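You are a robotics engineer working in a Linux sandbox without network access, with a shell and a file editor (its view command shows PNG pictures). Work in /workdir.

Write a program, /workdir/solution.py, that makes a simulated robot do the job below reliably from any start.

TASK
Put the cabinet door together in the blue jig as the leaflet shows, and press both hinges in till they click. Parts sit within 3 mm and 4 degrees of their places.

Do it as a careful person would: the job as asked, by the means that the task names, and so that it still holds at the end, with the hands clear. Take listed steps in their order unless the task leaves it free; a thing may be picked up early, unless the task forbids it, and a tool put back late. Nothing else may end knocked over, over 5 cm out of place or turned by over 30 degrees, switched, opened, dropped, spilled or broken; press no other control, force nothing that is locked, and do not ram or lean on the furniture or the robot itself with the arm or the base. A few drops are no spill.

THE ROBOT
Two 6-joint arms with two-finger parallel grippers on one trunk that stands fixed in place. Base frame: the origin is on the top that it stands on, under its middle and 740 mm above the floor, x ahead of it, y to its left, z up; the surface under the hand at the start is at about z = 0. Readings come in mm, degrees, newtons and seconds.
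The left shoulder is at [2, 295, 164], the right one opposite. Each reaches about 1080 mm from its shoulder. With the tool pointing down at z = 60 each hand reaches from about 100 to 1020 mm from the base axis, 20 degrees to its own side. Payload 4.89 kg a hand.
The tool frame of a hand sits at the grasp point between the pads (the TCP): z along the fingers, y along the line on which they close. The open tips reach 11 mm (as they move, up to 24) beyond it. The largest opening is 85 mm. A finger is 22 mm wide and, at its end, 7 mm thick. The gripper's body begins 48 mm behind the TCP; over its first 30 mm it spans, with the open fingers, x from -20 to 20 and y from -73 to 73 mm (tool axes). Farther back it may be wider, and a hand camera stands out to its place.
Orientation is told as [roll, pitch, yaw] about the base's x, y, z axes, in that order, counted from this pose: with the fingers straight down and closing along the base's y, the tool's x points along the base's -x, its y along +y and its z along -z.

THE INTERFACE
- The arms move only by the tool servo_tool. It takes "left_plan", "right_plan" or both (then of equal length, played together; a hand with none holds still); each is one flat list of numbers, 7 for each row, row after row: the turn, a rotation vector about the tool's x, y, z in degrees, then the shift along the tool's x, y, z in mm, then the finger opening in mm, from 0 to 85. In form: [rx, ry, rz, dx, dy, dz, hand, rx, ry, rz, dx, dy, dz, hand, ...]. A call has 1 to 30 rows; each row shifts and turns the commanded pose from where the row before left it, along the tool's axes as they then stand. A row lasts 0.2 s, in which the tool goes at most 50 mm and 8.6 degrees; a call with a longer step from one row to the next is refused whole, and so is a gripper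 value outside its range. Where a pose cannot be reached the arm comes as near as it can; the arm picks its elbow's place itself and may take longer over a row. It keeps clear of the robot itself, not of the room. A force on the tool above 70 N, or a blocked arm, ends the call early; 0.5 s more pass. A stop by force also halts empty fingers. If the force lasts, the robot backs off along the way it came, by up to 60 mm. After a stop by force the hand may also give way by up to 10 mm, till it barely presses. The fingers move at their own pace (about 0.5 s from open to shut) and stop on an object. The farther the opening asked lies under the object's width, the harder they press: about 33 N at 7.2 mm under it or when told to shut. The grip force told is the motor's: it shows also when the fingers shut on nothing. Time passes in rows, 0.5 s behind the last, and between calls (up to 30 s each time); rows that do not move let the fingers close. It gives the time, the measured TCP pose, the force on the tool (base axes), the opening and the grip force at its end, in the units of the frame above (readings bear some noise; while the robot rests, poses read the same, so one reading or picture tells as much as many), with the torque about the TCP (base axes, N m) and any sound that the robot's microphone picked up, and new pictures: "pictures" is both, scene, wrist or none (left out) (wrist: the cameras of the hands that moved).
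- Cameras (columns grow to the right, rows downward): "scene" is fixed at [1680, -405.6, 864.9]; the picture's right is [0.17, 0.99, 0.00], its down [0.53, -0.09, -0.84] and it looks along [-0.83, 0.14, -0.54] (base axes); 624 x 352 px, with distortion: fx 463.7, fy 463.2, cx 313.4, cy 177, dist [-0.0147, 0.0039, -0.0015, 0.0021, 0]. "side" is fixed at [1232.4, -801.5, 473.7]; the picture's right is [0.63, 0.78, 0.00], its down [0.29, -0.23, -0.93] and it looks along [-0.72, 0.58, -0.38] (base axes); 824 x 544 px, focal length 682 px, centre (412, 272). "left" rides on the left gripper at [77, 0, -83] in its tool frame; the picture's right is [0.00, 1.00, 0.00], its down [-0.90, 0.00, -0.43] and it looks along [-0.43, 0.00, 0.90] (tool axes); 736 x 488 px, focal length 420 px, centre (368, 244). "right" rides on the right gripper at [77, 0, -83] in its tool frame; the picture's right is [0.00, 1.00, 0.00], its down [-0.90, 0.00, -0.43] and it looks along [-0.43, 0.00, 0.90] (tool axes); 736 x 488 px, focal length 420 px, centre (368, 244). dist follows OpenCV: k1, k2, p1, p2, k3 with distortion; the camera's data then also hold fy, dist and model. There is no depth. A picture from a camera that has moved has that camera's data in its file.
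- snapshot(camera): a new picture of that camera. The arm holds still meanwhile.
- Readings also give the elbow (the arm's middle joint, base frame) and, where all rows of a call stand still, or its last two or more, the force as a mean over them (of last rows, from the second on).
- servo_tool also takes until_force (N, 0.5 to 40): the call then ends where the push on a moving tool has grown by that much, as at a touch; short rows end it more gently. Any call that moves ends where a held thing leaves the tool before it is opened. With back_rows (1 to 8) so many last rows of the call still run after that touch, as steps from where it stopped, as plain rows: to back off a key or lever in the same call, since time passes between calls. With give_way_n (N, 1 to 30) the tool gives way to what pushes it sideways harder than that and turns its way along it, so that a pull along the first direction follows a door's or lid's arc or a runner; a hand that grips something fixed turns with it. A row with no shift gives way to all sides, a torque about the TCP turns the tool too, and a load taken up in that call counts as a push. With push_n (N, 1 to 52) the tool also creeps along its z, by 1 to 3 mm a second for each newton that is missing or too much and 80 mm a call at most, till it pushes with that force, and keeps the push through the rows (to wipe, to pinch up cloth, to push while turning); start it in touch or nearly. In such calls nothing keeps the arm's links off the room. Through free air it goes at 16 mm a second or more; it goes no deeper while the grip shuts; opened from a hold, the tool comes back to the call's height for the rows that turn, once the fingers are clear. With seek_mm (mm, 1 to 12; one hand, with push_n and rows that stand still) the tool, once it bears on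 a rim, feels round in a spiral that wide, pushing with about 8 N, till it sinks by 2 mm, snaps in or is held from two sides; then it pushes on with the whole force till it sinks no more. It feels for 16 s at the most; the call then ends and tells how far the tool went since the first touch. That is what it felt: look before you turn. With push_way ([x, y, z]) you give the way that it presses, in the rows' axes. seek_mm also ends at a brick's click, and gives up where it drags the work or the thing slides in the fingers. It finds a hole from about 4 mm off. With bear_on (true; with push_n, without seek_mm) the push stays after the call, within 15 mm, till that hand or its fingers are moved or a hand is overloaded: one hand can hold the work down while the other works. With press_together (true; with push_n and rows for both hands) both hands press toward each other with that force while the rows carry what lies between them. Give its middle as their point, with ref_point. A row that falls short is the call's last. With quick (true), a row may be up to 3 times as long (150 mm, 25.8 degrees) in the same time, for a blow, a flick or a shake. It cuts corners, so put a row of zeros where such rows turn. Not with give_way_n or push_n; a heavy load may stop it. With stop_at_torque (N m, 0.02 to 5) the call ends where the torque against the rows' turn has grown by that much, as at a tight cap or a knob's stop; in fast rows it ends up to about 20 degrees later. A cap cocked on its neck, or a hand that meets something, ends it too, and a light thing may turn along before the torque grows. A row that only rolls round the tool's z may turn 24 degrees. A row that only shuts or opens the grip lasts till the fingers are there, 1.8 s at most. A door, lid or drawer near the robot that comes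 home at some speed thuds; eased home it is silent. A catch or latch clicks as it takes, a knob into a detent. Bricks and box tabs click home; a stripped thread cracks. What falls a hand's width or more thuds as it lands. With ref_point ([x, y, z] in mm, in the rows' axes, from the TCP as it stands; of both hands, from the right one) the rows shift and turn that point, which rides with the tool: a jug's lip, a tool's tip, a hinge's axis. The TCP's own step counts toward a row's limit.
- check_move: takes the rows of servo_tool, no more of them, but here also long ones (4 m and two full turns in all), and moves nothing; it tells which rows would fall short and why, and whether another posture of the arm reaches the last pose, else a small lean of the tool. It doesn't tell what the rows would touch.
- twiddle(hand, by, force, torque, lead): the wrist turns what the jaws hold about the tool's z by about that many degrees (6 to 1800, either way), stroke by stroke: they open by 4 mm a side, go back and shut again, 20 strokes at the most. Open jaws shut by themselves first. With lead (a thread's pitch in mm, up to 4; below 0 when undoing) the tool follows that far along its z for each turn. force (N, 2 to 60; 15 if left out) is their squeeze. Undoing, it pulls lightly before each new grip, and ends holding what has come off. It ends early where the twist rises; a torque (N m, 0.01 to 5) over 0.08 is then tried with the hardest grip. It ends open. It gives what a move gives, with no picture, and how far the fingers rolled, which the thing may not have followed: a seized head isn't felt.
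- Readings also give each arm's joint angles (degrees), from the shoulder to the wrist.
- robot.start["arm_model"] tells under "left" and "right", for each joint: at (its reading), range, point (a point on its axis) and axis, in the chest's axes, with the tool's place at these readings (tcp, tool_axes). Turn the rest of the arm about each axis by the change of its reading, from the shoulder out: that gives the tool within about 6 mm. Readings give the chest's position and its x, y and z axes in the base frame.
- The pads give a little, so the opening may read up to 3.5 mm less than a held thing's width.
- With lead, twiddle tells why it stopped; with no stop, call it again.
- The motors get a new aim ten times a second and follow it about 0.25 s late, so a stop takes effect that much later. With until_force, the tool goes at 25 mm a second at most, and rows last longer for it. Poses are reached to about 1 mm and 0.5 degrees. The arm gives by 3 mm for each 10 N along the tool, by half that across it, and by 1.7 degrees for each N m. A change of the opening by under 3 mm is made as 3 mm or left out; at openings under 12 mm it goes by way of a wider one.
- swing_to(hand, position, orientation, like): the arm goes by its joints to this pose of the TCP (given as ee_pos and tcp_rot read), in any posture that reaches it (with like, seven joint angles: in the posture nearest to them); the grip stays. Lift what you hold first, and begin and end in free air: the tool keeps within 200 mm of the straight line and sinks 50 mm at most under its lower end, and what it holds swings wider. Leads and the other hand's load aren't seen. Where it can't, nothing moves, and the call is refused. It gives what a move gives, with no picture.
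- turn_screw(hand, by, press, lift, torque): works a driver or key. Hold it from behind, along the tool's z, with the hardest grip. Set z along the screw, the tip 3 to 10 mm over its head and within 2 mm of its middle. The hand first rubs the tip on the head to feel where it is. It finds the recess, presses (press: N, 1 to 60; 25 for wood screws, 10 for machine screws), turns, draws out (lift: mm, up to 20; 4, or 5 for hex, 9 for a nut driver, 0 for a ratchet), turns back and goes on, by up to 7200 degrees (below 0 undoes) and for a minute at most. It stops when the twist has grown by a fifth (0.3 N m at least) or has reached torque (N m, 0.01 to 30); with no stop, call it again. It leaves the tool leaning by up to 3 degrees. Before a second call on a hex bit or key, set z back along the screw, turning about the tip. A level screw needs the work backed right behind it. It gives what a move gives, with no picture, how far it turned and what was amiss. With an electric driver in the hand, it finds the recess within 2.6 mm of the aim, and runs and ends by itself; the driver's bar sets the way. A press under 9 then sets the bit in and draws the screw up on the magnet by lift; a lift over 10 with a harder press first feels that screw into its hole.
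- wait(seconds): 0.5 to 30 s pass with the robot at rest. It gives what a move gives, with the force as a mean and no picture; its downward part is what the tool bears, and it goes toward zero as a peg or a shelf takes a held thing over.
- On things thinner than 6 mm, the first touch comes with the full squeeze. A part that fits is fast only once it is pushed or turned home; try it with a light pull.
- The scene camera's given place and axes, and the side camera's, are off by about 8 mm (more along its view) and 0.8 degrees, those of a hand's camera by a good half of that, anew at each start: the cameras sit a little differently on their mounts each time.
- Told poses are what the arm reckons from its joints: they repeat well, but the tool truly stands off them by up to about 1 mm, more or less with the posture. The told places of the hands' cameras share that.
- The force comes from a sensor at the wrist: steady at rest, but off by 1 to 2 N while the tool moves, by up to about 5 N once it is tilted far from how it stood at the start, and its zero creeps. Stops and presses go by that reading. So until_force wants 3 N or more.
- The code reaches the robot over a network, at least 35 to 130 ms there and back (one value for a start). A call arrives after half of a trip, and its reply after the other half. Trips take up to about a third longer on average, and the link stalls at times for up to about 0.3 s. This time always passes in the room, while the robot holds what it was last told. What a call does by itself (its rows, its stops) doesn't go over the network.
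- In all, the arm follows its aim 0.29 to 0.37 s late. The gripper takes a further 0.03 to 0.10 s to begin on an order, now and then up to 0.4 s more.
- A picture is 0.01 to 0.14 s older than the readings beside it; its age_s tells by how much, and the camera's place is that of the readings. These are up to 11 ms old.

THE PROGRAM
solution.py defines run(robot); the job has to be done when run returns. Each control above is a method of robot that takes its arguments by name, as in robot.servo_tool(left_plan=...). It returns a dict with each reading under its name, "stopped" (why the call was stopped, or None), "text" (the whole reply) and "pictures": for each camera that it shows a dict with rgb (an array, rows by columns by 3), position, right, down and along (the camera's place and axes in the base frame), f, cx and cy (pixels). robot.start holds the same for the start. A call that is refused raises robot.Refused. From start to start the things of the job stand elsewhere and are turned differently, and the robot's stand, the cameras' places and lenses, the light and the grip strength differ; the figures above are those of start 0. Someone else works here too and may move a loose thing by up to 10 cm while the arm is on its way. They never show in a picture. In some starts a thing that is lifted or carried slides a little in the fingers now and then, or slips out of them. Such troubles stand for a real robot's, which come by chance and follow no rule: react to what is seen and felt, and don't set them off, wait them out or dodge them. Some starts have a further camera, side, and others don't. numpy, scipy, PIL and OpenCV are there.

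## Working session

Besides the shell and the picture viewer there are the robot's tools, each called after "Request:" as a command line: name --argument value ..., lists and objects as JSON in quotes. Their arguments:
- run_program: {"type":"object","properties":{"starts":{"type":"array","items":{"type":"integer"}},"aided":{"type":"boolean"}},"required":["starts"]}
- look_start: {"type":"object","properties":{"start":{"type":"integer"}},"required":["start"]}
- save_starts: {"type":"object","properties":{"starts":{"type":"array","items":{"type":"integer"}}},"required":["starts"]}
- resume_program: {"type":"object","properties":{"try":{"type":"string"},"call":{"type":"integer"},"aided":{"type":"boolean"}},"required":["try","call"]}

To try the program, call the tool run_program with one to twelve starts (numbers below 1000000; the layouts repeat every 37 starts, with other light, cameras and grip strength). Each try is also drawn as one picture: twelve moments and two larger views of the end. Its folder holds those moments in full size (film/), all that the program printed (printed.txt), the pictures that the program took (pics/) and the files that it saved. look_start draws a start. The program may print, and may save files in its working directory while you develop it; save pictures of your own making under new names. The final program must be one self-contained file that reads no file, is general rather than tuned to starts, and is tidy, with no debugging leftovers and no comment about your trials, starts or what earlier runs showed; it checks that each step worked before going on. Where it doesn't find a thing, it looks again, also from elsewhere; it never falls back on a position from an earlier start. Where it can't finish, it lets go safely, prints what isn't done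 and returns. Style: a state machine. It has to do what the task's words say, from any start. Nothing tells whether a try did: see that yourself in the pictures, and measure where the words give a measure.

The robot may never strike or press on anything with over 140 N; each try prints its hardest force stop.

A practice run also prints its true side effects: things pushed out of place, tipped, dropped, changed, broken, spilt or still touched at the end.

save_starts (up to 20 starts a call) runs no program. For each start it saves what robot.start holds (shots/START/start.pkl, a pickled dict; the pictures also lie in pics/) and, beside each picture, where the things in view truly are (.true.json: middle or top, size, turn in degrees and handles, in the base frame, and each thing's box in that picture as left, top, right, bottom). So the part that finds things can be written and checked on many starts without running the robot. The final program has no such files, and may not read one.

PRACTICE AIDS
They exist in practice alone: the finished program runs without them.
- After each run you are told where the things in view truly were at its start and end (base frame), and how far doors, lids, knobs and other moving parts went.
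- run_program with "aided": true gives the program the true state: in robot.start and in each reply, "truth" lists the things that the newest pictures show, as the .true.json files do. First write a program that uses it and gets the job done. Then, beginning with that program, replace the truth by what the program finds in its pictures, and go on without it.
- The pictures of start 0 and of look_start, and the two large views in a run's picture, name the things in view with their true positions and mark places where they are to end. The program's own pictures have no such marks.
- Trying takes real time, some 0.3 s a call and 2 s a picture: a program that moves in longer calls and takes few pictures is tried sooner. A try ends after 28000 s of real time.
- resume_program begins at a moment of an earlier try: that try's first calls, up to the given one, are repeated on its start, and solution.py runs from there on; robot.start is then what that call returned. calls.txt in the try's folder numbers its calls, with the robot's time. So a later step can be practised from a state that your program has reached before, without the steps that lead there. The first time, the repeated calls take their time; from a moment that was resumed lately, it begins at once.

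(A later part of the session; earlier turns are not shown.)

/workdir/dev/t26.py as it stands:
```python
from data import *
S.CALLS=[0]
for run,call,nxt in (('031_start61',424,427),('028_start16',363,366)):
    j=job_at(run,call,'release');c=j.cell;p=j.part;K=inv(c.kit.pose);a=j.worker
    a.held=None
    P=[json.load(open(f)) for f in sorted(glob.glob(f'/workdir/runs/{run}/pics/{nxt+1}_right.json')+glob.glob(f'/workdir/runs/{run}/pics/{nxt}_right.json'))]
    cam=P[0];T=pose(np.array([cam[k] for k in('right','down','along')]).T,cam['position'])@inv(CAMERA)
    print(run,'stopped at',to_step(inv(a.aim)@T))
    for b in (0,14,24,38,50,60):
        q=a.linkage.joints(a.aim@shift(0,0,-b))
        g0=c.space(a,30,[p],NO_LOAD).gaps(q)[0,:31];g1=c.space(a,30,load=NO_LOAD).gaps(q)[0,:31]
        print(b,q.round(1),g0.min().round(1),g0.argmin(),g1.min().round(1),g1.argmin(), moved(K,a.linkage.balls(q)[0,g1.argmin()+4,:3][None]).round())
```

```bash
cd /workdir/dev; ls ../runs/028_start16/pics | grep "^36"; sed -i 's/^    P=\[json.*$/    P=[json.load(open(f)) for f in sorted(glob.glob(f"\/workdir\/runs\/{run}\/pics\/*_right.json"),key=lambda f:abs(int(os.path.basename(f).split("_")[0])-nxt))[:1]]/' t26.py; OMP_NUM_THREADS=1 python t26.py; for s in 54 58; do grep "has not stayed" -B22 -A14 ../runs/031_start$s/log.txt | cut -c1-170 | grep -v "^   \(plain\|bored\|rail\|panel\)\|^kit"; done
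```

```text
364_right.json
364_right.png
368_right.json
368_right.png
031_start61 stopped at [-153.08  163.1    76.7     0.42 -137.25   18.18]
0 [[ 30.   56.5  63.5  -0.4 102.8   7.6]] 19.6 13 16.0 11 [[ 14.  27. 351.]]
14 [[ 30.2  58.6  60.3  -1.5 102.5   7.4]] 27.2 12 13.6 11 [[ 14.  17. 339.]]
24 [[ 30.4  60.2  57.8  -2.3 102.4   7.3]] 18.8 12 13.0 11 [[ 14.  10. 330.]]
38 [[ 30.7  62.5  54.2  -3.6 102.1   7.2]] 12.5 12 6.3 7 [[172.  46. 359.]]
50 [[ 30.9  64.6  50.8  -4.9 102.    7.1]] 11.8 11 -6.8 8 [[104.  57. 345.]]
60 [[ 31.1  66.4  47.9  -6.  101.8   7. ]] 1.4 11 -19.0 8 [[104.  51. 333.]]
028_start16 stopped at [-127.93  206.37   95.25   36.03 -113.61  -49.69]
0 [[ 26.8  54.   56.1   6.2 107.5   4.4]] 47.9 14 31.1 13 [[ 21. -30. 354.]]
14 [[ 27.2  56.3  52.    4.5 107.1   4.4]] 51.4 13 20.4 12 [[ 31.  -8. 357.]]
24 [[ 27.4  58.1  48.9   3.2 106.9   4.3]] 44.2 13 18.3 12 [[ 31. -16. 349.]]
38 [[ 27.7  60.7  44.3   1.2 106.6   4.2]] 33.7 5 10.4 11 [[ 41.   8. 347.]]
50 [[ 28.   63.1  39.9  -0.8 106.3   4.2]] 20.7 5 -2.1 11 [[ 40.  -2. 334.]]
60 [[ 28.2  65.3  35.8  -2.7 106.1   4.1]] 8.5 5 -12.7 9 [[ 79.  74. 340.]]
measured [ 0.21 -0.27  1.   -0.61 -0.82  0.13] sup 0.68 242 kit 0.87 [0.81 0.75 0.82 0.   0.75] [110 275  71   0 430]
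gate [ -0.07 -16.12   0.58  -0.13   0.06   0.18]
weak
jitter [2.02 0.01 0.1  0.25 0.07 0.11]
measured [ 1.76  0.3  -0.02  0.61  0.35  0.06] sup 0.81 407 kit 0.93 [0.85 0.81 0.   0.   0.79] [244 372   0   0 463]
gate [  0.1  -16.01  -0.15  -0.37  -0.07   0.23]
STATE insert 1153.30 532
steered [  0.1  -16.01  -0.15  -0.37  -0.07   0.23]
lead [  0.46 -14.67  -0.25  -0.37  -0.07   0.23] [-0.14  0.14  0.  ] [-0.01 -0.03 -0.01] -0.01
lead [  0.53 -13.05   0.55  -0.37  -0.07   0.23] [-0.21 -0.49 -0.7 ] [ 0.13 -0.04 -0.03] -0.02
lead [ -0.1  -11.98   0.25  -0.37  -0.07   0.23] [-0.71 -0.14 -0.9 ] [ 0.12 -0.09 -0.06] -0.02
lead [-0.36 -9.44  0.07 -0.07  0.21  0.21] [-0.21 -1.06 -0.9 ] [ 0.16 -0.09 -0.06] -0.07
lead [-0.15 -7.95 -0.33 -0.07  0.21  0.21] [-0.   -0.99 -0.7 ] [ 0.16 -0.03 -0.01] -0.03
lead [ 0.07 -6.75  0.17 -0.07  0.21  0.21] [-0.85 -0.99 -0.6 ] [ 0.13 -0.1  -0.07] -0.02
lead [ 0.28 -5.05  0.24  0.03  0.21  0.21] [ 0.14 -0.99 -0.3 ] [ 0.13 -0.    0.01] -0.01
lead [ 0.36 -3.14 -0.16  0.03  0.21  0.21] [-0.   -0.28  0.1 ] [ 0.03 -0.01  0.01] -0.01
lead [ 0.36 -3.14 -0.16  0.03  0.21  0.21] [ 0.07 -0.21  0.2 ] [ 0.01 -0.01  0.01] -0.01
lead [ 0.15 -1.66  0.25  0.03  0.21  0.21] [-0.21 -0.49  0.1 ] [ 0.04 -0.05 -0.01] -0.03
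lead [-0.25 -1.02  0.08 -0.07  0.14  0.24] [ 0.99 -1.42 -0.  ] [ 0.01 -0.08 -0.01] -0.17
lead [-0.14 -0.95  0.07 -0.37  0.21  0.21] [-0.15 -4.24  0.09] [-0.1  -0.06 -0.02] -0.04
STATE release 1171.20 544
released [ 0.18 -1.29 -0.06  0.13 -0.41 -0.18] 0.33
PRINT release: the hinge has not stayed in its place
STATE recover 1176.10 548
STATE survey 1181.50 549
there hinge 0.83 999.48 1.00 [ 0.02  0.03  0.01  0.04 -0.05 -0.07]
   hinge [-85.   27.1 221.7] x [ 0.   -0.01  1.  ] up [ 1.    0.   -0.01] sup 0.85 999 cover 0
   hinge [296.7 104.7  27.8] x [ 0.38  0.87 -0.3 ] up [-0.3  -0.    0.95] sup 0.86 1721 cover 0
STATE choose 1243.20 578
STATE press 1243.20 578
squeeze 24.10 0.4 [-0.3  0.2  0.3] 0
STATE line_up 840.20 367
jitter [ 0.01  0.    0.   -0.11 -0.01 -0.04]
measured [ 1.83  0.48  0.39 -0.79 -0.34 -0.08] sup 0.82 208 kit 0.81 [0.91 0.77 0.76 0.   0.94] [356 263  90   0 393]
gate [ -0.13 -14.6    0.04   0.24   0.09  -0.18]
weak
jitter [-0.    0.   -0.    0.01  0.    0.  ]
measured [-0.17  0.3  -0.08  0.51  0.23  0.05] sup 0.77 404 kit 0.88 [0.9  0.8  0.87 0.   0.88] [525 297  73   0 536]
gate [ -0.36 -14.41  -0.4    0.07  -0.    -0.31]
STATE insert 863.60 378
steered [ -0.01 -16.18  -0.1    0.07  -0.    -0.31]
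lead [  0.13 -14.91   0.7    0.07  -0.    -0.31] [ 0.14 -0.14  0.3 ] [0.   0.01 0.01] -0.00
lead [ -0.01 -13.49   0.51   0.07  -0.    -0.31] [ 0.28 -0.28  0.2 ] [0.02 0.02 0.02] -0.01
lead [  0.06 -12.01   0.41   0.07  -0.    -0.31] [ 0.21 -0.5   0.3 ] [0.04 0.02 0.03] -0.00
lead [  0.14 -10.66   0.21   0.07  -0.    -0.31] [ 0.28 -0.57  0.1 ] [0.07 0.04 0.03] 0.01
lead [ 0.14 -9.2   0.75 -0.03 -0.   -0.31] [ 0.42 -0.57 -0.3 ] [0.01 0.03 0.03] -0.02
lead [ 0.71 -6.99  0.42  0.07 -0.   -0.31] [ 0.42 -0.57  0.1 ] [0.06 0.04 0.03] -0.01
lead [ 0.5  -5.5   0.22  0.07 -0.   -0.31] [ 0.35 -0.5   0.3 ] [0.02 0.04 0.03] -0.01
lead [ 0.32 -4.3   0.42  0.07  0.08 -0.26] [ 0.35 -0.92 -0.2 ] [0.08 0.05 0.04] 0.01
lead [ 0.71 -3.17  0.22  0.07 -0.   -0.31] [ 0.28 -0.85  0.1 ] [0.08 0.03 0.03] -0.00
lead [ 0.37 -2.31  0.83 -0.23 -0.   -0.21] [ 0.28 -3.25 -1.2 ] [-0.06  0.02  0.07] -0.01
STATE release 880.30 389
released [ 0.06 -1.23 -1.06 -0.59 -0.05 -0.29] 0.43
PRINT release: the hinge has not stayed in its place
STATE recover 885.40 393
STATE survey 896.60 396
there hinge 0.82 815.17 0.97 [ 0.12  0.04  0.38 -0.04 -1.13  0.24]
   hinge [-85.3  27.1 221.5] x [ 0.   -0.01  1.  ] up [ 1.    0.   -0.01] sup 0.83 816 cover 0
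   hinge [ 395.3 -116.7   28.3] x [ 0.17  0.94 -0.3 ] up [-0.3   0.01  0.95] sup 0.84 985 cover 0
STATE choose 963.70 429
STATE press 963.70 429
squeeze 24.00 0.2 [-0.1  0.1  0. ] 0
```

```bash
cd /workdir && ls && wc -l src/*.py && cat dev/b.sh && cat src/p6_grasp.py
```

```text
dev
lay.py
pics
runs
shots
solution.py
src
src_020
src_022b
src_026
src_028
src_029
start0
   201 src/p1_geom.py
    77 src/p2_shapes.py
   212 src/p3_robot.py
   269 src/p4_vision.py
   230 src/p4b_search.py
   279 src/p5_arm.py
   266 src/p6_grasp.py
   762 src/p7_job.py
  2296 total
cd /workdir; cat src/p1_geom.py src/p2_shapes.py src/p3_robot.py src/p4_vision.py src/p4b_search.py src/p5_arm.py src/p6_grasp.py $(ls src/p7*.py 2>/dev/null) > dev/lib.py
cat dev/lib.py "$@" > solution.py


# ---------------------------------------------------------------- choosing grips

def both_ways(*values):
    return sorted({s * v for v in values for s in SIDES})


STILE_PINCHES = [(1, 19, box(both_ways(0, 25, 50), (0,), both_ways(0, 5.5, 12))),
                 (2, 57, box(both_ways(0, 25, 50), both_ways(0, 3, 5.5), (0,)))]
# Per kind: the axis on which the fingers close, the width there, and places for the middle between the tips.
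PINCHES = {'plain stile': STILE_PINCHES, 'bored stile': STILE_PINCHES,
           'panel': [(1, 5.6, box(both_ways(0, 35, 70, 82, 91), (0,), both_ways(0, 28, 42, 51)))],
           'rail': [(0, 57, box((0,), both_ways(0, 5.5, 7.5), both_ways(0, 10, 18, 26, 34))),
                    (1, 19, box(both_ways(0, 8), (0,), both_ways(0, 12, 24, 34)))],
           'hinge': [(1, 15.8, box((21, 27, 38, 50), (0,), (2.8, 5.5, 13))), (0, 34, box((0,), (0,), (-1.5,)))]}
BACKING = np.array([0, 6, 14, 24, 38, 60.0])    # stations on the way to a grip
LIFT = 35.0
PLIERS_OPENING = 35.0
RESTING = {'plain stile': [Z, -Z, Y, -Y], 'bored stile': [Z, -Z, Y, -Y], 'rail': [Y, -Y], 'panel': [Y, -Y],
           'hinge': [Z - 0.3 * X]}


class Grips:
    """Ways to hold a part at one width: tool poses in the part's frame, how good each is, and how much
    of the pads' length it has on the part beyond what it needs.

    Planning adds the opening to come in with, the lean that the fingers give to the part and how deep
    that would sink it into what it lies on, the goal (a pose and the gates before it), and the grip with
    which the other hand takes over there.
    """

    def __init__(self, axis, width, tools, merits, spares):
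        self.axis, self.width, self.tools, self.merits, self.spares = axis, width, tools, merits, spares
        self.openings, self.lean, self.sink = np.full(len(tools), width + 14.0), np.eye(4), 0
        self.goal = self.onward = None

    def way(self, part):
        """The tool poses at which the fingers shut on the part, and at which they have lifted it clear."""
        tools = part.pose @ self.lean @ self.tools
        return tools, shift(0, 0, LIFT + self.sink) @ tools

    def but(self, **changes):
        grips = copy.copy(self)
        vars(grips).update(changes)
        return grips

    def only(self, chosen):
        return self.but(**{name: vars(self)[name][chosen] for name in ('tools', 'merits', 'spares', 'openings')})


def pinches(kind, axis, width, tips):
    """The grips that close along this axis of the part with enough of the pads on it."""
    closing, solids = np.eye(3)[axis], SHAPES[kind].solids
    level = turn(closing, np.arange(0, 360, 15)) @ axes(np.roll(closing, 1), np.roll(closing, 2))
    turned = np.concatenate([level, level @ turn(Z, 180)])
    tools = (shift(tips)[:, None] @ turned @ shift(0, 0, -tip_reach(width))).reshape(-1, 4, 4)
    pad = box(np.linspace(-10, 10, 6), (0,), tip_reach(width) - np.linspace(1, 36, 14))
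    touch = np.array([solids.distance(moved(tools, pad + s * (width / 2 - 1.5) * Y)) < 0 for s in SIDES])
    area = touch.sum(2).min(0)
    spares = 0.45 * area - (8 if 'stile' in kind else 5.3)
    balls = gripper_balls(width + 6)
    good = ((solids.distance(moved(tools, balls[:, :3])) - balls[:, 3]).min(1) > 1) & (spares > 0)
    middles = moved(tools[good], (touch.all(0)[good] @ pad / area[good, None])[:, None])[:, 0]
    slant = np.degrees(np.arccos(np.minimum(abs(tools[good, :3, 2]).max(1), 1)))
    merits = 0.7 * np.log(area[good]) - np.linalg.norm(middles, axis=1) / 35 - slant / 30
    return Grips(axis, width, tools[good], merits, spares[good])


GRIPS = {kind: [pinches(kind, *pinch) for pinch in ways] for kind, ways in PINCHES.items()}


def ranked(choice):
    """The grips one by one, the best first."""
    return sorted((grips.only(i) for grips in choice for i in range(len(grips.tools))), key=lambda grip: -grip.merits)


def best_merit(choice):
    return max([grips.merits.max() for grips in choice] + [-5])


def room(space, stations, least, spare=JOINT_SPARE):
    """The least clearance over each row's stations (tool poses); rows under least aren't followed up."""
    gaps = np.full(len(stations[0]), np.inf)
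    for tools in stations:
        live = gaps >= least
        if live.any():
            gaps[live] = np.minimum(gaps[live], space.clearance(space.linkage.joints(tools[live], spare)))
    return gaps


def backed(tools):
    return [tools @ shift(0, 0, -back) for back in BACKING]


def takeable(cell, arm, part, choice):
    """Those of the grips with which the arm can take the part where it lies; the closing tips may just touch down."""
    found = []
    for grips in choice:
        way = grips.way(part)
        shut = room(cell.space(arm, grips.width, [part], NO_LOAD), way, -1.2)
        gaps, openings = np.zeros((2, len(shut)))
        for play, least in ((24, 4), (16, 2.5), (24, 2.5), (10, 1.5)) if not grips.sink else ((34, 2.5), (30, 1)):
            left = (shut >= -1.2) & (openings == 0)
            coming = room(cell.space(arm, grips.width + play, load=NO_LOAD), backed(way[0][left]), least)
            fits = np.flatnonzero(left)[coming >= least]
            gaps[fits] = np.minimum(coming[coming >= least], shut[fits] + 4)
            openings[fits] = grips.width + play
        merits = grips.merits + np.minimum(gaps, 6) / 6 - 1.5 * (shut < 0.9)
        found.append(grips.but(merits=merits, openings=openings).only(openings > 0))
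    return [grips for grips in found if len(grips.tools)]


def leaning(cell, part, choice):
    """The grips, set askew by turns to which the lying part is free to give way when the fingers close."""
    shape = part.shape
    length, upward = np.eye(3)[np.ptp(shape.corners, axis=0).argmax()], part.pose[2, :3]
    turns = np.concatenate([turn(upward, both_ways(8, 16)), turn(length, both_ways(8))])
    turns = shift(shape.middle) @ turns @ shift(-shape.middle)
    turns = shift(np.outer((shape.corners @ upward).min() - (moved(turns, shape.corners) @ upward).min(1), upward)) @ turns
    gaps = solids_of(cell.things([part])).distance(moved(shift(0, 0, 3) @ part.pose @ turns, shape.skin)).min(1)
    return [grips.but(lean=lean).only(grips.spares > grips.width * np.linalg.norm(np.cross(upward, lean[:3, :3] @ upward)))
            for lean in turns[gaps > 0] for grips in choice]


def scooping(part):
    """The grips on a lying panel that slant down onto an edge; it lines up with the fingers as they lift it."""
    if part.kind != 'panel' or abs(part.pose[2, 1]) < 0.7:
        return []
    (grips,), corners, up = GRIPS['panel'], part.shape.corners, np.sign(part.pose[2, 1]) * Y
    tips, found = moved(grips.tools, tip_reach(grips.width) * Z[None])[:, 0], []
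    for out, angle in itertools.product((X, -X, Z, -Z), (10, 18, 26, 34, 42)):
        edge = corners[(corners @ (out - up)).argmax()]
        lean = shift(edge) @ turn(np.cross(out, up), angle) @ shift(11 * up - edge)
        inward = (grips.tools[:, :3, 2] @ out < -0.6) & ((edge - tips) @ out < 34)
        sink = np.ptp(corners @ out) * np.sin(np.radians(angle))
        found.append(grips.but(lean=lean, sink=sink, merits=grips.merits - angle / 30).only(inward))
    return found


def placeable(cell, arm, part, choice, goals):
    """Those of the grips with which the arm can bring the part to one of the goals, and leave it there."""
    found = []
    for grips, (T, gates) in itertools.product(choice, goals):
        way = [shift(gate) @ T @ grips.tools for gate in [np.zeros(3), *gates]]
        gaps = room(cell.space(arm, grips.width, [part], NO_LOAD), way, 0.5)
        live = gaps >= 0.5
        leaving = room(cell.space(arm, grips.width + 14, [part], NO_LOAD), backed(way[0][live]), 0.5)
        gaps[live] = np.minimum(gaps[live] + 4, leaving)
        found.append(grips.but(merits=grips.merits + np.minimum(gaps, 6) / 6, goal=(T, gates)).only(gaps >= 0.5))
    return [grips for grips in found if len(grips.tools)]


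def resting_poses(cell, part, count=1500):
    """Poses in which the part would lie free on the board."""
    ups = np.array(RESTING[part.kind])[RNG.integers(0, len(RESTING[part.kind]), count)]
    yaws = RNG.integers(0, 2, count) * 180 + RNG.uniform(-1, 1, count) * (6 if 'stile' in part.kind else 90)
    poses = shift(RNG.uniform((-380, -140, 0), (380, 130, 0), (count, 3))) @ turn(Z, yaws) @ inv(axes(ups, X))
    poses[:, 2, 3] = BOARD_Z - moved(poses, part.shape.corners)[..., 2].min(1)
    points = moved(poses, part.shape.feelers)
    others = solids_of(cell.things([part]))
    apart = Solids(others.faces[1:]).distance(moved(cell.kit.pose, points)).min(1)
    return cell.kit.pose @ poses[(abs(points[..., :2]) < (400, 150)).all((1, 2)) & (apart > 14)]


def layable(cell, arm, part, choice, goals=()):
    """Those of the grips with which the arm can lay the part down where it can then be taken for a goal."""
    fitting = placeable(cell, arm, part, GRIPS[part.kind], goals) if goals else GRIPS[part.kind]
    found = []
    for T in resting_poses(cell, part)[:150]:
        laying = placeable(cell, arm, part, choice, [(T, [LIFT * Z])])
        with part.supposed(T):
            onward = laying and takeable(cell, arm, part, fitting)
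        if onward:
            for grips in laying:
                grips.merits += 2 * best_merit(onward) - gap(part.pose, T)[0] / 400
            found += laying
        if len(found) > 25:
            break
    return found


def passable(cell, giver, part, choice, goals):
    """Those of the grips with which the arm can hold the part out so that the other one can take it for a goal."""
    taker = giver.mate
    with taker.alone():
        fitting = placeable(cell, taker, part, GRIPS[part.kind], goals)
    holds = ranked(choice)
    if not holds or not fitting:
        return []
    count = 3000
    holds = [holds[i] for i in RNG.integers(0, min(len(holds), 150), count)]
    poses = (shift(RNG.uniform((60, -110, 70), (380, 60, 300), (count, 3)))
             @ turn(Z, RNG.uniform(0, 360, count)) @ turn(Y, RNG.normal(0, 8, count)) @ turn(X, RNG.uniform(0, 360, count)))
    # Should the part fall, it had better fall from low down and far from the table's edge.
    risks = poses[:, 2, 3] / 80 + np.maximum(-60 - moved(poses, part.shape.corners)[..., 1].min(1), 0) / 40
    poses = cell.kit.pose @ poses
    tools = poses @ np.array([grip.tools for grip in holds])
    gaps = room(cell.space(giver, holds[0].width + 14, [part], NO_LOAD), backed(tools)[::5], 25)
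    gaps = np.minimum(gaps, solids_of(cell.things([part])).distance(moved(poses, part.shape.feelers)).min(1))
    found = []
    for i in sorted(np.flatnonzero((gaps > 25) & (tools[:, 2, 2] < -0.2)), key=risks.__getitem__)[:300]:
        with part.supposed(poses[i]), giver.supposed(tools[i]):
            taking = ranked(takeable(cell, taker, part, fitting))
        if taking:
            merit = holds[i].merits + taking[0].merits - risks[i]
            found.append(holds[i].but(merits=merit, goal=(poses[i], [np.zeros(3)]), onward=taking[0]).only(np.newaxis))
        if len(found) > 25:
            break
    return found


def dragging(cell, arm, part, count=400):
    """A way to draw a hemmed-in part into the open with the shut fingers on its top.

    It is a tool pose just over the part and the level shift to make from there, or None.
    """
    skin = moved(part.pose, part.shape.skin)
    tops = skin[(part.shape.normals @ part.pose[2, :3] > 0.7) & (skin[:, 2] > skin[:, 2].max() - 8)]
    if not len(tops):
        return None
    tops = tops[np.argsort(np.linalg.norm(tops - part.middle, axis=1))[:len(tops) // 8 + 1]]
    tools = axes(RNG.normal(size=(count, 3)) * (0.3, 0.3, 0) - Z, RNG.normal(size=(count, 3)))
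    lowest = moved(tools, box((-11, 11), (-7.3, 7.3), (tip_reach(0),)))
    tools[:, :3, 3] = RNG.choice(tops, count) + 5 * Z - lowest[np.arange(count), lowest[..., 2].argmin(1)]
    space, others = cell.space(arm, 0, [part], NO_LOAD), solids_of(cell.things([part]))
    tools = tools[room(space, [shift(0, 0, -5) @ tools, *backed(tools)], 3) >= 3]
    pulls = unit(RNG.normal(size=(count, 3)) * (1, 1, 0)) * RNG.uniform(35, 100, (count, 1))
    gaps = np.array([others.distance(skin[::3] + 3 * Z + share * pulls[:, None]).min(1) for share in np.linspace(0, 1, 6)])
    ends = moved(inv(cell.kit.pose), part.middle + pulls)
    pulls = pulls[(gaps > min(gaps[0, 0] - 0.5, 1)).all(0) & (abs(ends[:, :2]) < (390, 140)).all(1)]
    best, found = -np.inf, None
    for pull in pulls[:16]:
        gaps = room(space, [shift(share * pull - 5 * Z) @ tools for share in (1, 0.25, 0.5, 0.75)]
                    + [shift(pull + 60 * Z) @ tools], 3)
        if (gaps >= 3).any():
            with part.supposed(shift(pull) @ part.pose):
                taking = takeable(cell, arm, part, GRIPS[part.kind] + scooping(part))
            merit = best_merit(taking) - np.linalg.norm(pull) / 100
            if merit > max(best, -4):
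                best, found = merit, (tools[(np.minimum(gaps, 10) - 30 * tools[:, 2, 2]).argmax()], pull)
    return found


def pliers(cell, arm, hinge, seat):
    """Tool poses that put one finger on a wing of the hinge and the other behind the stile."""
    tools = []
    for (slant, x, y), s, roll in itertools.product([(30, -13, 13), (25, -18, 10), (40, -11, 15)], SIDES, (0, 180)):
        along = -turn(Z, s * slant)[:3, 0]
        tools.append(seat @ axes(along, np.cross(Z, along), (x, s * y, -8)) @ shift(0, 0, -tip_reach(21)) @ turn(Z, roll))
    tools = np.array(tools)
    return tools[room(cell.space(arm, PLIERS_OPENING, [hinge]), backed(tools), 2) >= 2]


def is_feasible(cell, arm, part, grip):
    """Whether there are free ways to the grip, and with the part from there to the first gate."""
    T, gates = grip.goal
    tool, lifted = grip.way(part)
    if cell.space(arm, grip.openings).route(arm.tool, backed(tool)[-1]) is None:
        return False
    carrying = cell.space(arm, grip.width, [part], moved(inv(grip.tools), part.shape.feelers))
    return carrying.route(lifted, shift(gates[0]) @ T @ grip.tools) is not None


def first_feasible(cell, arm, part, choice):
    return next((grip for grip in ranked(choice)[:20] if is_feasible(cell, arm, part, grip)), None)
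```

```bash
cd /workdir && cat src/p7_job.py | head -520
```

```text
# ---------------------------------------------------------------- the job

class Place:
    """Where a part belongs (kit frame), and how it gets there.

    It goes by two gates (offsets), and from the second one along its way, this much aside,
    through the mouths: each lies so far from home, and is narrow along an axis.
    """

    def __init__(self, kind, T, gates, mouths, way=-Z, aside=(0, 0, 0)):
        self.kind, self.pose, self.gates, self.mouths, self.way = kind, T, np.array(gates, float), mouths, way
        self.hover = aside + way * (self.gates[-1] @ way)
        self.short = 1.5 * (kind == 'hinge')        # a hinge stands proud till it is pressed
        self.part, self.clicked = None, False


ALIKE = {kind: [np.eye(4)] + [turn(axis, 180) for axis in turns] for kind, turns in     # turns that change nothing
         {'plain stile': [Z], 'bored stile': [], 'rail': [X], 'panel': [X, Y, Z], 'hinge': []}.items()}
SETTLED = np.array([1.0] * 3 + [0.6] * 3)
SLANT = 1.5         # the panel goes into the rails' grooves slanted, one corner after the other
CORNER_LEAD = 101.5 * np.sin(np.radians(SLANT))
# Views: the hand, its eye, what it looks at, and the picture's downward direction (kit frame).
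ANY_WAY = np.zeros(3)
OVERVIEW = [('left', (450, -30, 400), (370, -30, 0), X), ('left', (190, -230, 400), (200, -70, 30), -Y),
            ('left', (30, -300, 350), (0, -100, 30), ANY_WAY),
            ('left', (340, -130, 430), (340, -100, 0), -Y), ('left', (330, 60, 400), (320, 30, 0), -Y),
            ('right', (-40, -70, 470), (-40, -70, 0), -Y), ('right', (-270, -90, 420), (-320, -110, 0), -Y),
            ('right', (-330, -90, 400), (-370, -50, 0), -X), ('right', (60, -40, 470), (30, -20, 0), X - Y)]
DOOR_VIEWS = [('left', (170, -180, 330), (10, 40, 160), -Z), ('right', (-120, -150, 400), (-10, 40, 170), -Z)]


class Job:
    """The state machine: each state does one thing and names the next one."""

    def __init__(self, robot):
        self.cell = Cell(robot)
        self.cell.parts = [Thing(kind) for kind in ('panel', 'plain stile', 'plain stile', 'rail', 'rail', 'hinge', 'hinge')]
        self.worker = self.cell.arms['right']
        self.lower = Place('plain stile', shift(0, DOOR_Y, 52.5), [(0, -24, 128), (0, -3, 106)],
                           [(96, X), (27, Y)], aside=(0, -0.8, 0))
        self.rails = [Place('rail', shift(s * 121.5, DOOR_Y, 134) @ turn(Z, 90 - 90 * s),
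                            [(-s * 30, -10, 40), (-s * 1.5, -1.5, 13)], [(8.6, Y)], aside=(s * 0.4, 0, 0)) for s in SIDES]
        self.panel = Place('panel', shift(0, DOOR_Y, 133), [(0, -22, 150), (0, 0, 130.5)],
                           [(124.2, X), (115.5, Y), (9.5, Y)])
        self.upper = Place('bored stile', shift(0, DOOR_Y, 215.5), [(0, -26, 36), (0, -1.5, 13)], [(8.6, Y)])
        self.hinges = [Place('hinge', axes(-Y, Z, (s * BORE_X, DOOR_Y - 9.5, 215.5 + BORE_Z)),
                             [(0, -45, 0), (0, -15.5, 0)], [(11.5, X)], Y) for s in SIDES]
        self.leaflet = [[self.lower], self.rails, [self.panel], [self.upper], self.hinges]
        # To be taken anew, a rail can stand midway in the stile's groove, and the panel in its clips.
        self.clips = Place('panel', PANEL_CLIPS, [(0, 0, 50), (0, 0, 27)], [(22, Y)])
        self.stands = [self.clips] + [Place('rail', shift(0, DOOR_Y, 134) @ turn(Z, yaw), [(0, -10, 40), (0, 0, 13)],
                                            [(8.6, Y)]) for yaw in (0, 180)]
        self.part = self.target = self.place = None     # the part at hand, its place, and where it goes now
        self.grip = self.then = self.origin = None      # how it is held, the state after its carrying, where it lay
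        self.alike, self.trail = np.eye(4), []          # which way round it goes in, and the tool poses on its way
        self.plans, self.setbacks, self.in_doubt = collections.Counter(), 0, True

    def run(self):
        state, troubles = self.survey, 0
        for _ in range(400):
            note('STATE', state.__name__, self.cell.readings['time_s'], CALLS[0]), dump(self, state.__name__)  #D
            try:
                state = state()
            except Trouble as trouble:
                print(f'{state.__name__}: {trouble}')
                state, troubles = self.recover, troubles + 1
            if state is None or troubles > MOST_TROUBLES:
                break
        self.finish()

    def again(self, state, reason):
        """Names a state to go back to, but only a few times in a row."""
        self.setbacks += 1
        note('again', reason)  #D
        if self.setbacks > 4:
            raise Trouble(reason)
        return state

    # ---- what is known

    @property
    def watcher(self):
        return self.worker.mate

    @property
    def places(self):
        return sum(self.leaflet, [])

    @property
    def fitted(self):
        return [place.part for place in self.places if place.part]

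    @property
    def lost(self):
        """The parts that are not found; while the panel is loose, a hinge may well lie hidden under it."""
        return [p for p in self.cell.parts if p.pose is None and (p.kind != 'hinge' or self.panel.part)]

    def loose(self, kind=None):
        return [p for p in self.cell.things(self.fitted)[1:] if kind in (None, p.kind)]

    def goal(self, place):
        """The pose for a place, taking in how the parts stand that it joins."""
        kit = self.cell.kit.pose
        if place in self.hinges and self.upper.part:
            return self.upper.part.pose @ inv(self.upper.pose) @ place.pose
        if place.kind == 'rail' and self.lower.part:
            stile = inv(kit) @ self.lower.part.pose
            aside = stile[1, 3] + stile[1, 0] / stile[0, 0] * place.pose[0, 3] - DOOR_Y
            return kit @ shift(0, aside, 0) @ place.pose
        if place in (self.panel, self.upper) and all(rail.part for rail in self.rails):
            left, right = (moved(inv(kit) @ rail.part.pose, np.array([[-19, 0, 57.0]]))[0] for rail in self.rails)
            middle, yaw = (left + right) / 2, np.degrees(np.arctan2(*(right - left)[1::-1]))
            return kit @ shift(middle[0] * (place is self.panel), middle[1], place.pose[2, 3]) @ turn(Z, yaw)
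        return kit @ place.pose

    def goals(self, place):
        gates = place.gates @ self.cell.kit.pose[:3, :3].T
        return [(self.goal(place) @ alike, gates) for alike in ALIKE[place.kind]]

    def nearest_alike(self, part, place):
        return min(ALIKE[part.kind], key=lambda alike: gap(self.goal(place) @ alike, part.pose)[1])

    def sits(self, part, place, within=2.3):
        """Whether the part is in this place, by default with a margin to what the task allows."""
        T = self.goal(place) if place in self.hinges else self.cell.kit.pose @ place.pose
        distance, angle = gap(T @ self.nearest_alike(part, place), part.pose)
        return distance < within + 2 * place.short and angle < 1.3 * within + 2 * place.short

    @property
    def home(self):
        """The held part's pose where it is going."""
        return self.goal(self.place) @ self.alike

    @property
    def front(self):
        """The held part's corners that go in first, in its own frame."""
        corners = self.part.shape.corners
        depth = moved(inv(self.cell.kit.pose) @ self.home, corners) @ self.place.way
        return corners[depth > depth.max() - 3]

    @property
    def offset(self):
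        """How far the held part's front is from home (kit frame)."""
        return (moved(self.part.pose, self.front) - moved(self.home, self.front)).mean(0) @ self.cell.kit.pose[:3, :3]

    def tool_at(self, offset, slant=0):
        """The tool's pose that puts the held part at this offset from home, slanted about its front."""
        pivot = pose(self.cell.kit.pose[:3, :3], moved(self.home, self.front).mean(0))
        return pivot @ shift(offset) @ turn(Y, slant) @ inv(pivot) @ self.home @ inv(self.worker.grasp)

    def off(self):  #D
        step = to_step(inv(self.home) @ self.part.pose)[3:]  #D
        return np.r_[self.offset, step @ (inv(self.cell.kit.pose) @ self.home)[:3, :3].T]  #D
  #D
    @property
    def top_offset(self):
        """How far the bored stile stands along the jig from its place."""
        return (inv(self.cell.kit.pose) @ self.upper.part.pose)[0, 3]

    def move_top(self, change):
        """Notes that the bored stile has moved, and the hinges with it."""
        for place in (self.upper, *self.hinges):
            if place.part:
                place.part.pose = change @ place.part.pose

    def lying_in(self, poses, shape, depth, but):
        """A loose part that a shape at one of these poses would enter by more than this depth."""
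        points = moved(np.array(poses), shape.skin)
        return next((p for p in self.loose() if p is not but and p.solids.distance(points).min() < -depth), None)

    def lying_on(self, part):
        return self.lying_in([shift(0, 0, h) @ part.pose for h in (8, 16, 28)], part.shape, 3, part)

    def in_the_way(self, place):
        """A loose part that keeps the part at hand from a place."""
        T, gates = self.goals(place)[0]
        way = [shift(gate) @ T for gate in [*gates, gates[-1] / 2, np.zeros(3)]]
        return self.lying_in(way, self.part.shape, -2, self.part)

    def free_stands(self):
        """Where the part at hand could be stood, other than where it stands."""
        return [stand for stand in self.stands if stand.kind == self.part.kind
                and gap(self.part.pose, self.goal(stand))[0] > 10 and not self.in_the_way(stand)]

    # ---- looking

    def look_round(self, wishes):
        views = []
        for hand, *where in wishes:
            self.cell.park(self.cell.arms[hand].mate)
            views.append(self.cell.look_from(self.cell.arms[hand], *map(np.array, where)))
        return [view for view in views if view]

    def further_views(self):
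        """Views from new places: all over the board if a part is missing, or else at the stiles' faces."""
        if not self.lost:
            stiles = [inv(self.cell.kit.pose) @ stile.pose for stile in self.loose('plain stile')]
            sights = [(T[:3, 3], s * 170 * T[:3, 1] * (1, 1, 0)) for T in stiles for s in SIDES]
        else:
            sights = [((x, RNG.uniform(-150, 150), 0), RNG.normal(0, 70, 3) * (1, 1, 0)) for x in np.linspace(450, -450, 6)]
        return [(HANDS[int(at[0] < 0)], at + aside + 340 * Z, at, ANY_WAY) for at, aside in sights]

    def is_there(self, part, views):
        """Whether new pictures show the part where it is thought to be, or can't show it."""
        cell, seen = self.cell, Thing(part.kind, part.pose, 2.5 * SETTLED)
        others = cell.things([part])
        align(views, [seen], [10, 8, 6, 4, 3, 3], hiding=others, wobble=len(views) == 1)
        clues = [Clues(view, cell.kit, others[1:], part.middle) for view in views]
        credible = is_credible(seen, clues, others, 3)
        part.support = seen.support
        note('there', part.kind, seen.support, seen.seen, seen.cover, to_step(inv(part.pose) @ seen.pose))  #D
        if not credible: shot(cell, views[:3], 'there', seen)  #D
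        return credible or seen.seen < 60

    def fit_door(self, views, held=()):
        """Fits the jig and the parts in it to new pictures."""
        cell = self.cell
        for part in self.fitted:
            part.slack = SETTLED * ([0.05, 1, 1, 1, 1, 1] if part is self.lower.part else 1)
        if self.upper.part:
            stile = self.upper.part
            slid = likeliest(stile, stile.pose @ shift(np.outer(range(-9, 10, 3), X)), views, cell.things([stile]))
            self.move_top(slid @ inv(stile.pose))
        things = [cell.kit, *self.fitted, *held]
        align(views, things, [5, 4, 4, 3, 3, 2, 2], hiding=cell.things(things)[1:], wobble=True)

    def review_door(self, views):
        """Strikes off the parts that have left their places, from the top down to the first that bears."""
        self.fit_door(views)
        for step in self.leaflet[::-1]:
            for place in step:
                if place.part and not (self.sits(place.part, place) and self.is_there(place.part, views)):
                    place.part, place.clicked = None, False
            if any(place.part for place in step):
                return

    def find_parts(self, views):
        """Finds the loose parts, first where they were and then anywhere; gives those that aren't found."""
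        cell = self.cell
        for finder in (refit, search):
            for part in cell.parts:
                if part not in self.fitted and (part.pose is None) == (finder is search):
                    found = finder(part if finder is refit else part.kind, views, cell.kit, cell.things([part])[1:])
                    part.pose = found.pose if found else None
        missing = [f'a {part.kind}' for part in self.lost]
        if not missing and len(self.loose('plain stile')) == 2 and not self.find_bores(views):
            return ['the bores']
        return missing

    def find_bores(self, views):
        cell, guesses = self.cell, []
        for stile, axis in itertools.product(self.loose('plain stile'), (X, Y)):
            plain = judged('plain stile', stile.pose, views, cell.things([stile]))
            bored = judged('bored stile', stile.pose @ turn(axis, 180), views, cell.things([stile]))
            guesses.append((bored.evidence - plain.evidence, stile, bored))
        note('bores', np.array([g[0] for g in guesses]))  #D
        (second, *_), (gain, stile, bored) = sorted(guesses, key=lambda guess: guess[0])[-2:]
        if gain > second + 20:
            cell.parts[cell.parts.index(stile)] = bored
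        return gain > second + 20

    def measure(self, count, focus=None, ahead=()):
        """Measures the held part against the jig and the parts in it, from the hand and from aside.

        ahead are the tool poses that the watching arm has to leave free.
        """
        cell, arm, part = self.cell, self.worker, self.part
        part.slack = np.array([6, 6, 6, 2, 2, 2.0])
        part.slack[self.grip.axis::3] = 1.5, 5
        others, expected = cell.things([part]), Thing(part.kind, part.pose)
        own, views = cell.view(arm.hand), [] if self.watcher.is_parked else [cell.view(self.watcher.hand)]

        shifts = shift(np.vstack([np.zeros(3)] + [d * np.delete(np.eye(3), self.grip.axis, 0) for d in (-4, -2, 2, 4)]))
        for count in (count, 1, 2):
            with arm.supposed(arm.tool, *ahead):
                views += cell.look_at(self.watcher, part, count, focus, 0.1, views)
            self.fit_door([own, *views], [part])
            if judged(part.kind, part.pose, views, others).support < 0.8:
                note('weak')  #D
                slid = slid_poses(expected, arm.tool, [own, *views], cell.kit, others[1:])
                part.pose = likeliest(part, [part.pose, *slid], [own, *views], others)
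            before = part.pose  #D
            part.pose = likeliest(part, part.pose @ shifts, [own, *views], others)
            note('jitter', to_step(inv(before) @ part.pose))  #D
            self.fit_door([own, *views], [part])
            best = judged(part.kind, part.pose, views, others)
            note('measured', to_step(inv(expected.pose) @ part.pose), 'sup', best.support, int(best.seen), 'kit', cell.kit.support, np.array([p.support for p in self.fitted]), np.array([int(p.seen) for p in self.fitted]))  #D
            shot(cell, [own, *views], 'measure', part)  #D
            if best.support > 0.62 and best.seen > 30:
                break
        else:
            raise Trouble(f'the {part.kind} is not made out in the hand')
        arm.grasp = inv(arm.tool) @ part.pose
        if any(other.seen > 120 and other.support < 0.4 for other in self.fitted if other.kind != 'hinge'):
            raise Trouble('a part of the door has left its place')

    # ---- leading a held part

    def thread(self):
        """Lowers the plain stile past the stops' chamfers, stepping away from each touch:
        a push on its end would turn it in the fingers."""
        arm, along = self.worker, self.cell.kit.pose[:3, 0]
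        arm.nudge(shift(0, 0, 98.5 - self.offset[2]))
        arm.tare()
        for _ in range(40):
            force = arm.felt[0] @ along
            note('thread', self.off(), arm.felt[0] @ self.cell.kit.pose[:3, :3], arm.felt[1] @ self.cell.kit.pose[:3, :3])  #D
            if abs(force) > 1.1:
                arm.nudge(shift(along * np.sign(force) * 0.7))
            elif self.offset[2] > 86:
                arm.nudge(shift(0, 0, -1))
            else:
                return

    def lead(self, stop, slanted=False):
        """Leads the held part along its way till it bears this far from home, or is a little past that.

        It yields to what guides it; where it lands on a rim, it backs off and tries beside.
        A slanted part stops at the lightest touch, and the torque tells which corner that is.
        Tells whether the part got there.
        """
        arm, place, R = self.worker, self.place, self.cell.kit.pose[:3, :3]
        depths, searches = np.array([depth for depth, _ in place.mouths]), {}
        way, left, aside, push, jams = R @ place.way, -self.offset @ place.way, np.zeros(3), 0, 0
        for _ in range(250):
            free = min(left - depth - 4 for depth in (*depths, stop) if left > depth - 8)
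            if free > 5 and push < 2.5:
                arm.feel(shift(way * min(free, 25) + aside) @ arm.aim)
            else:
                arm.nudge(shift(way * (1 if slanted or left < stop + 2 else 1.5) + aside))
            force, torque = arm.felt
            left, push = -self.offset @ place.way, -force @ way
            twist = (torque + SENSOR * np.cross(arm.tool[:3, 2], force)) @ R[:, 1]
            note('lead', self.off(), force @ R, torque @ R, twist)  #D
            if left < stop - 1.5 or (left < stop + 2 and push > 2.5):
                return True
            if slanted:
                blocked = push > 2.5 or abs(twist) > 0.12
            else:
                blocked = push > 6 or (abs(torque @ arm.tool[:3, 1]) > 0.27 and place is not self.lower)
                aside = force + way * push
                aside = np.clip((aside - np.clip(aside, -0.8, 0.8)) / 5, -0.6, 0.6)
            if blocked or arm.stopped:
                arm.nudge(shift(aside - 2.5 * way))
                corner = slanted * np.sign(twist + torque @ R[:, 1])
                misses = abs(left + corner * CORNER_LEAD - depths)
                mouth = misses.argmin()
                search = searches.setdefault((mouth, corner), self.hops(place.mouths[mouth][1]))
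                jams += misses[mouth] > 4
                if jams > 3 or (misses[mouth] <= 4 and not next(search, False)):
                    return False
        return False

    def hops(self, axis):
        """Shifts the held part to ever new places along an axis, as long as nothing is in the way."""
        arm, direction = self.worker, self.cell.kit.pose[:3, :3] @ axis
        tried = [self.offset @ axis]
        for hop in np.diff([0, 0.5, -0.5, 1, -1, 1.5, -1.5, 2, -2, 2.5, -2.5]):
            arm.nudge(shift(direction * hop))
            if abs(arm.felt[0] @ direction) > 6:
                return
            if abs(np.subtract(tried, self.offset @ axis)).min() > 0.4:
                tried.append(self.offset @ axis)
                note('hop', axis, np.array(tried))  #D
                yield True

    def retrace(self):
        """Takes the held part back the way it came, or leaves it where it sticks."""
        while self.trail:
            if not self.worker.feel(self.trail.pop(), 15, 4):
                self.trail = []
                self.worker.let_go()
                raise Trouble(f'the {self.part.kind} sticks')

    def swap(self):
        """Lets the hands change roles over a part that is being handed over."""
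        self.worker, self.grip = self.watcher, self.grip.onward.but(onward=self.grip)

    # ---- states

    def survey(self):
        """Finds the kit, fits the cameras' seats to it, and finds all parts."""
        cell, kit = self.cell, self.cell.kit
        is_first = not self.part
        if kit.pose is None:
            pictures = cell.robot.start['pictures']
            kit.pose = spot_kit([cell.view(camera, pictures[camera]) for camera in pictures if camera != 'side'])
        cell.unknown = Solids.around([box((-520, 520), (-220, 170), (-500, 150)),
                                      box((-200, 200), (0, 140), (-500, 250 if is_first else 300))]).at(kit.pose)
        views = self.look_round(sorted(OVERVIEW + DOOR_VIEWS * bool(self.fitted), key=lambda wish: wish[0]))
        if len(views) < 3:
            raise Trouble('the arms do not get over the board')
        if is_first:
            kit.pose = spot_kit(views)
        mounts = cell.mounts if is_first else None
        kit.slack = np.array([30, 30, 2, 0.1, 0.1, 3])
        align(views, [kit], np.repeat([16, 12, 8, 6, 5, 3, 2], 3), mounts, self.fitted, wobble=True)
        kit.slack = None
        note('kit', to_step(kit.pose), kit.support, [to_step(m) for m in cell.mounts.values()])  #D
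        if kit.support < 0.5:
            raise Trouble('the board with the jig is not found')
        self.review_door(views)
        missing = self.find_parts(views)
        for _ in range(2):
            if missing:
                note('missing', missing)  #D
                views += self.look_round(self.further_views())
                self.fit_door(views)
                missing = self.find_parts(views)
        shot(cell, views, 'survey')  #D
        if missing:
            raise Trouble(f'not found: {", ".join(missing)}')
        for part in cell.parts:
            part.slack = SETTLED
        align(views, cell.things(), [3, 3, 3, 2, 2], mounts, wobble=True)
        for place in self.places:
            for part in self.loose(place.kind):
                if not place.part and self.sits(part, place):
                    place.part, part.pose = part, part.pose @ self.nearest_alike(part, place)
        cell.unknown, self.in_doubt = None, False
        [tell(cell, p) for p in cell.things()[1:]]  #D
        return self.choose

    def choose(self):
        """Picks the next place by the leaflet and the part for it, or a part that has to make way first."""
        cell = self.cell
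        self.worker, self.setbacks = cell.arms['right'], 0
        cell.park(self.watcher)
        if self.in_doubt or self.lost:
            return self.survey
        if any(place.part and not place.clicked for place in self.hinges):
            return self.press
        places = next(filter(None, ([place for place in step if not place.part] for step in self.leaflet)), None)
        if not places:
            return self.check
        parts = self.loose(places[0].kind)
        merits = np.zeros((len(parts), len(places)))
        if len(parts) > 1:
            for i, part in enumerate(parts):
                taking = takeable(cell, self.worker, part, GRIPS[part.kind])
                merits[i] = [best_merit(placeable(cell, self.worker, part, taking, self.goals(place))) for place in places]
            merits = merits * 1.1 + merits[::-1, ::-1] - [[50 * bool(self.lying_on(part))] for part in parts]
        i, k = np.unravel_index(merits.argmax(), merits.shape)
        self.part, self.target = parts[i], places[k]
        hindrance = self.lying_on(self.part) or self.in_the_way(self.target)
        if hindrance:
            self.part, self.target = self.lying_on(hindrance) or hindrance, None
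        note('choose', self.part.kind, merits.ravel(), self.target and self.target.pose[:3, 3])  #D
        return self.locate

    def locate(self):
        """Looks closely at the part from two sides."""
        cell, part = self.cell, self.part
        views, known = cell.look_at(self.worker, part, 2), cell.things([part])[1:]
        found = views and refit(part, views, cell.kit, known)
        shot(cell, views, 'locate', found or part)  #D
        if found:
            part.pose = found.pose
            tell(cell, found)  #D
            return self.plan
        found = views and search(part.kind, views[-1:], cell.kit, known, part.middle)
        if not found:
            raise Trouble(f'the {part.kind} is not where it was')
        part.pose = found.pose
        tell(cell, found)  #D
        return self.again(self.locate, f'the {part.kind} is not made out')

    def plan(self):
        """Finds a grip that brings the part to its place, or else to where it can be taken for that."""
        cell, part = self.cell, self.part
        self.plans[part] += 1
        whim = 0.25 * max(self.plans[part] - 2, 0)      # so that a grip that fails isn't picked for ever
        choice = [grips.but(merits=RNG.normal(grips.merits, whim)) for grips in GRIPS[part.kind] + scooping(part)]
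        if self.pick(choice) or (part.kind != 'panel' and self.pick(leaning(cell, part, choice))):
            self.origin = part.pose
            cell.park(self.watcher)
            return self.take
        neighbour = self.target and self.lying_in([part.pose], part.shape, -35, part)
        if not neighbour or self.plans[part] % 2:
            return self.drag
        self.part, self.target = neighbour, None
        return self.locate

    def drag(self):
        """Draws a part for which there is no grip to a better place."""
        cell, part = self.cell, self.part
        for arm in (self.worker, self.watcher):
            with arm.alone():
                found = dragging(cell, arm, part)
            if found:
                break
        else:
            raise Trouble(f'no grip is found for the {part.kind}')
        (tool, pull), self.worker = found, arm
        note('drag', arm.hand, to_step(inv(cell.kit.pose) @ tool), pull @ cell.kit.pose[:3, :3])  #D
        cell.park(self.watcher)
        arm.grip(0)
        arm.travel(tool @ shift(0, 0, -BACKING[-1]))
        if arm.feel(tool, 5, 3) and not arm.feel(shift(0, 0, -10) @ tool, 4, 1):
            note('touch', to_step(inv(tool) @ arm.tool), arm.felt[0])  #D
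            arm.slide(shift(pull) @ arm.aim, 3, push_n=6, push_way=(-arm.aim[2, :3]).tolist())
            note('dragged', arm.stopped, (arm.tool[:3, 3] - tool[:3, 3]) @ cell.kit.pose[:3, :3], arm.felt[0])  #D
            part.pose = shift(pull) @ part.pose
        arm.aim = arm.tool
        arm.feel(shift(0, 0, 60) @ arm.aim, 10, 5)
        arm.grip(60)
        return self.again(self.locate, f'the {part.kind} does not come into the open')

    def pick(self, choice):
        """Settles on the best thing to do with one of these grips, and on the hand for it; tells whether there is any."""
        cell, part, takings = self.cell, self.part, {}
        for self.place, self.then, able, goals in self.options():
            for arm in (self.worker, self.watcher):
                with arm.alone():
                    if arm not in takings:
                        takings[arm] = takeable(cell, arm, part, choice)
                    self.grip = takings[arm] and first_feasible(cell, arm, part, able(cell, arm, part, takings[arm], goals))
                if self.grip:
```

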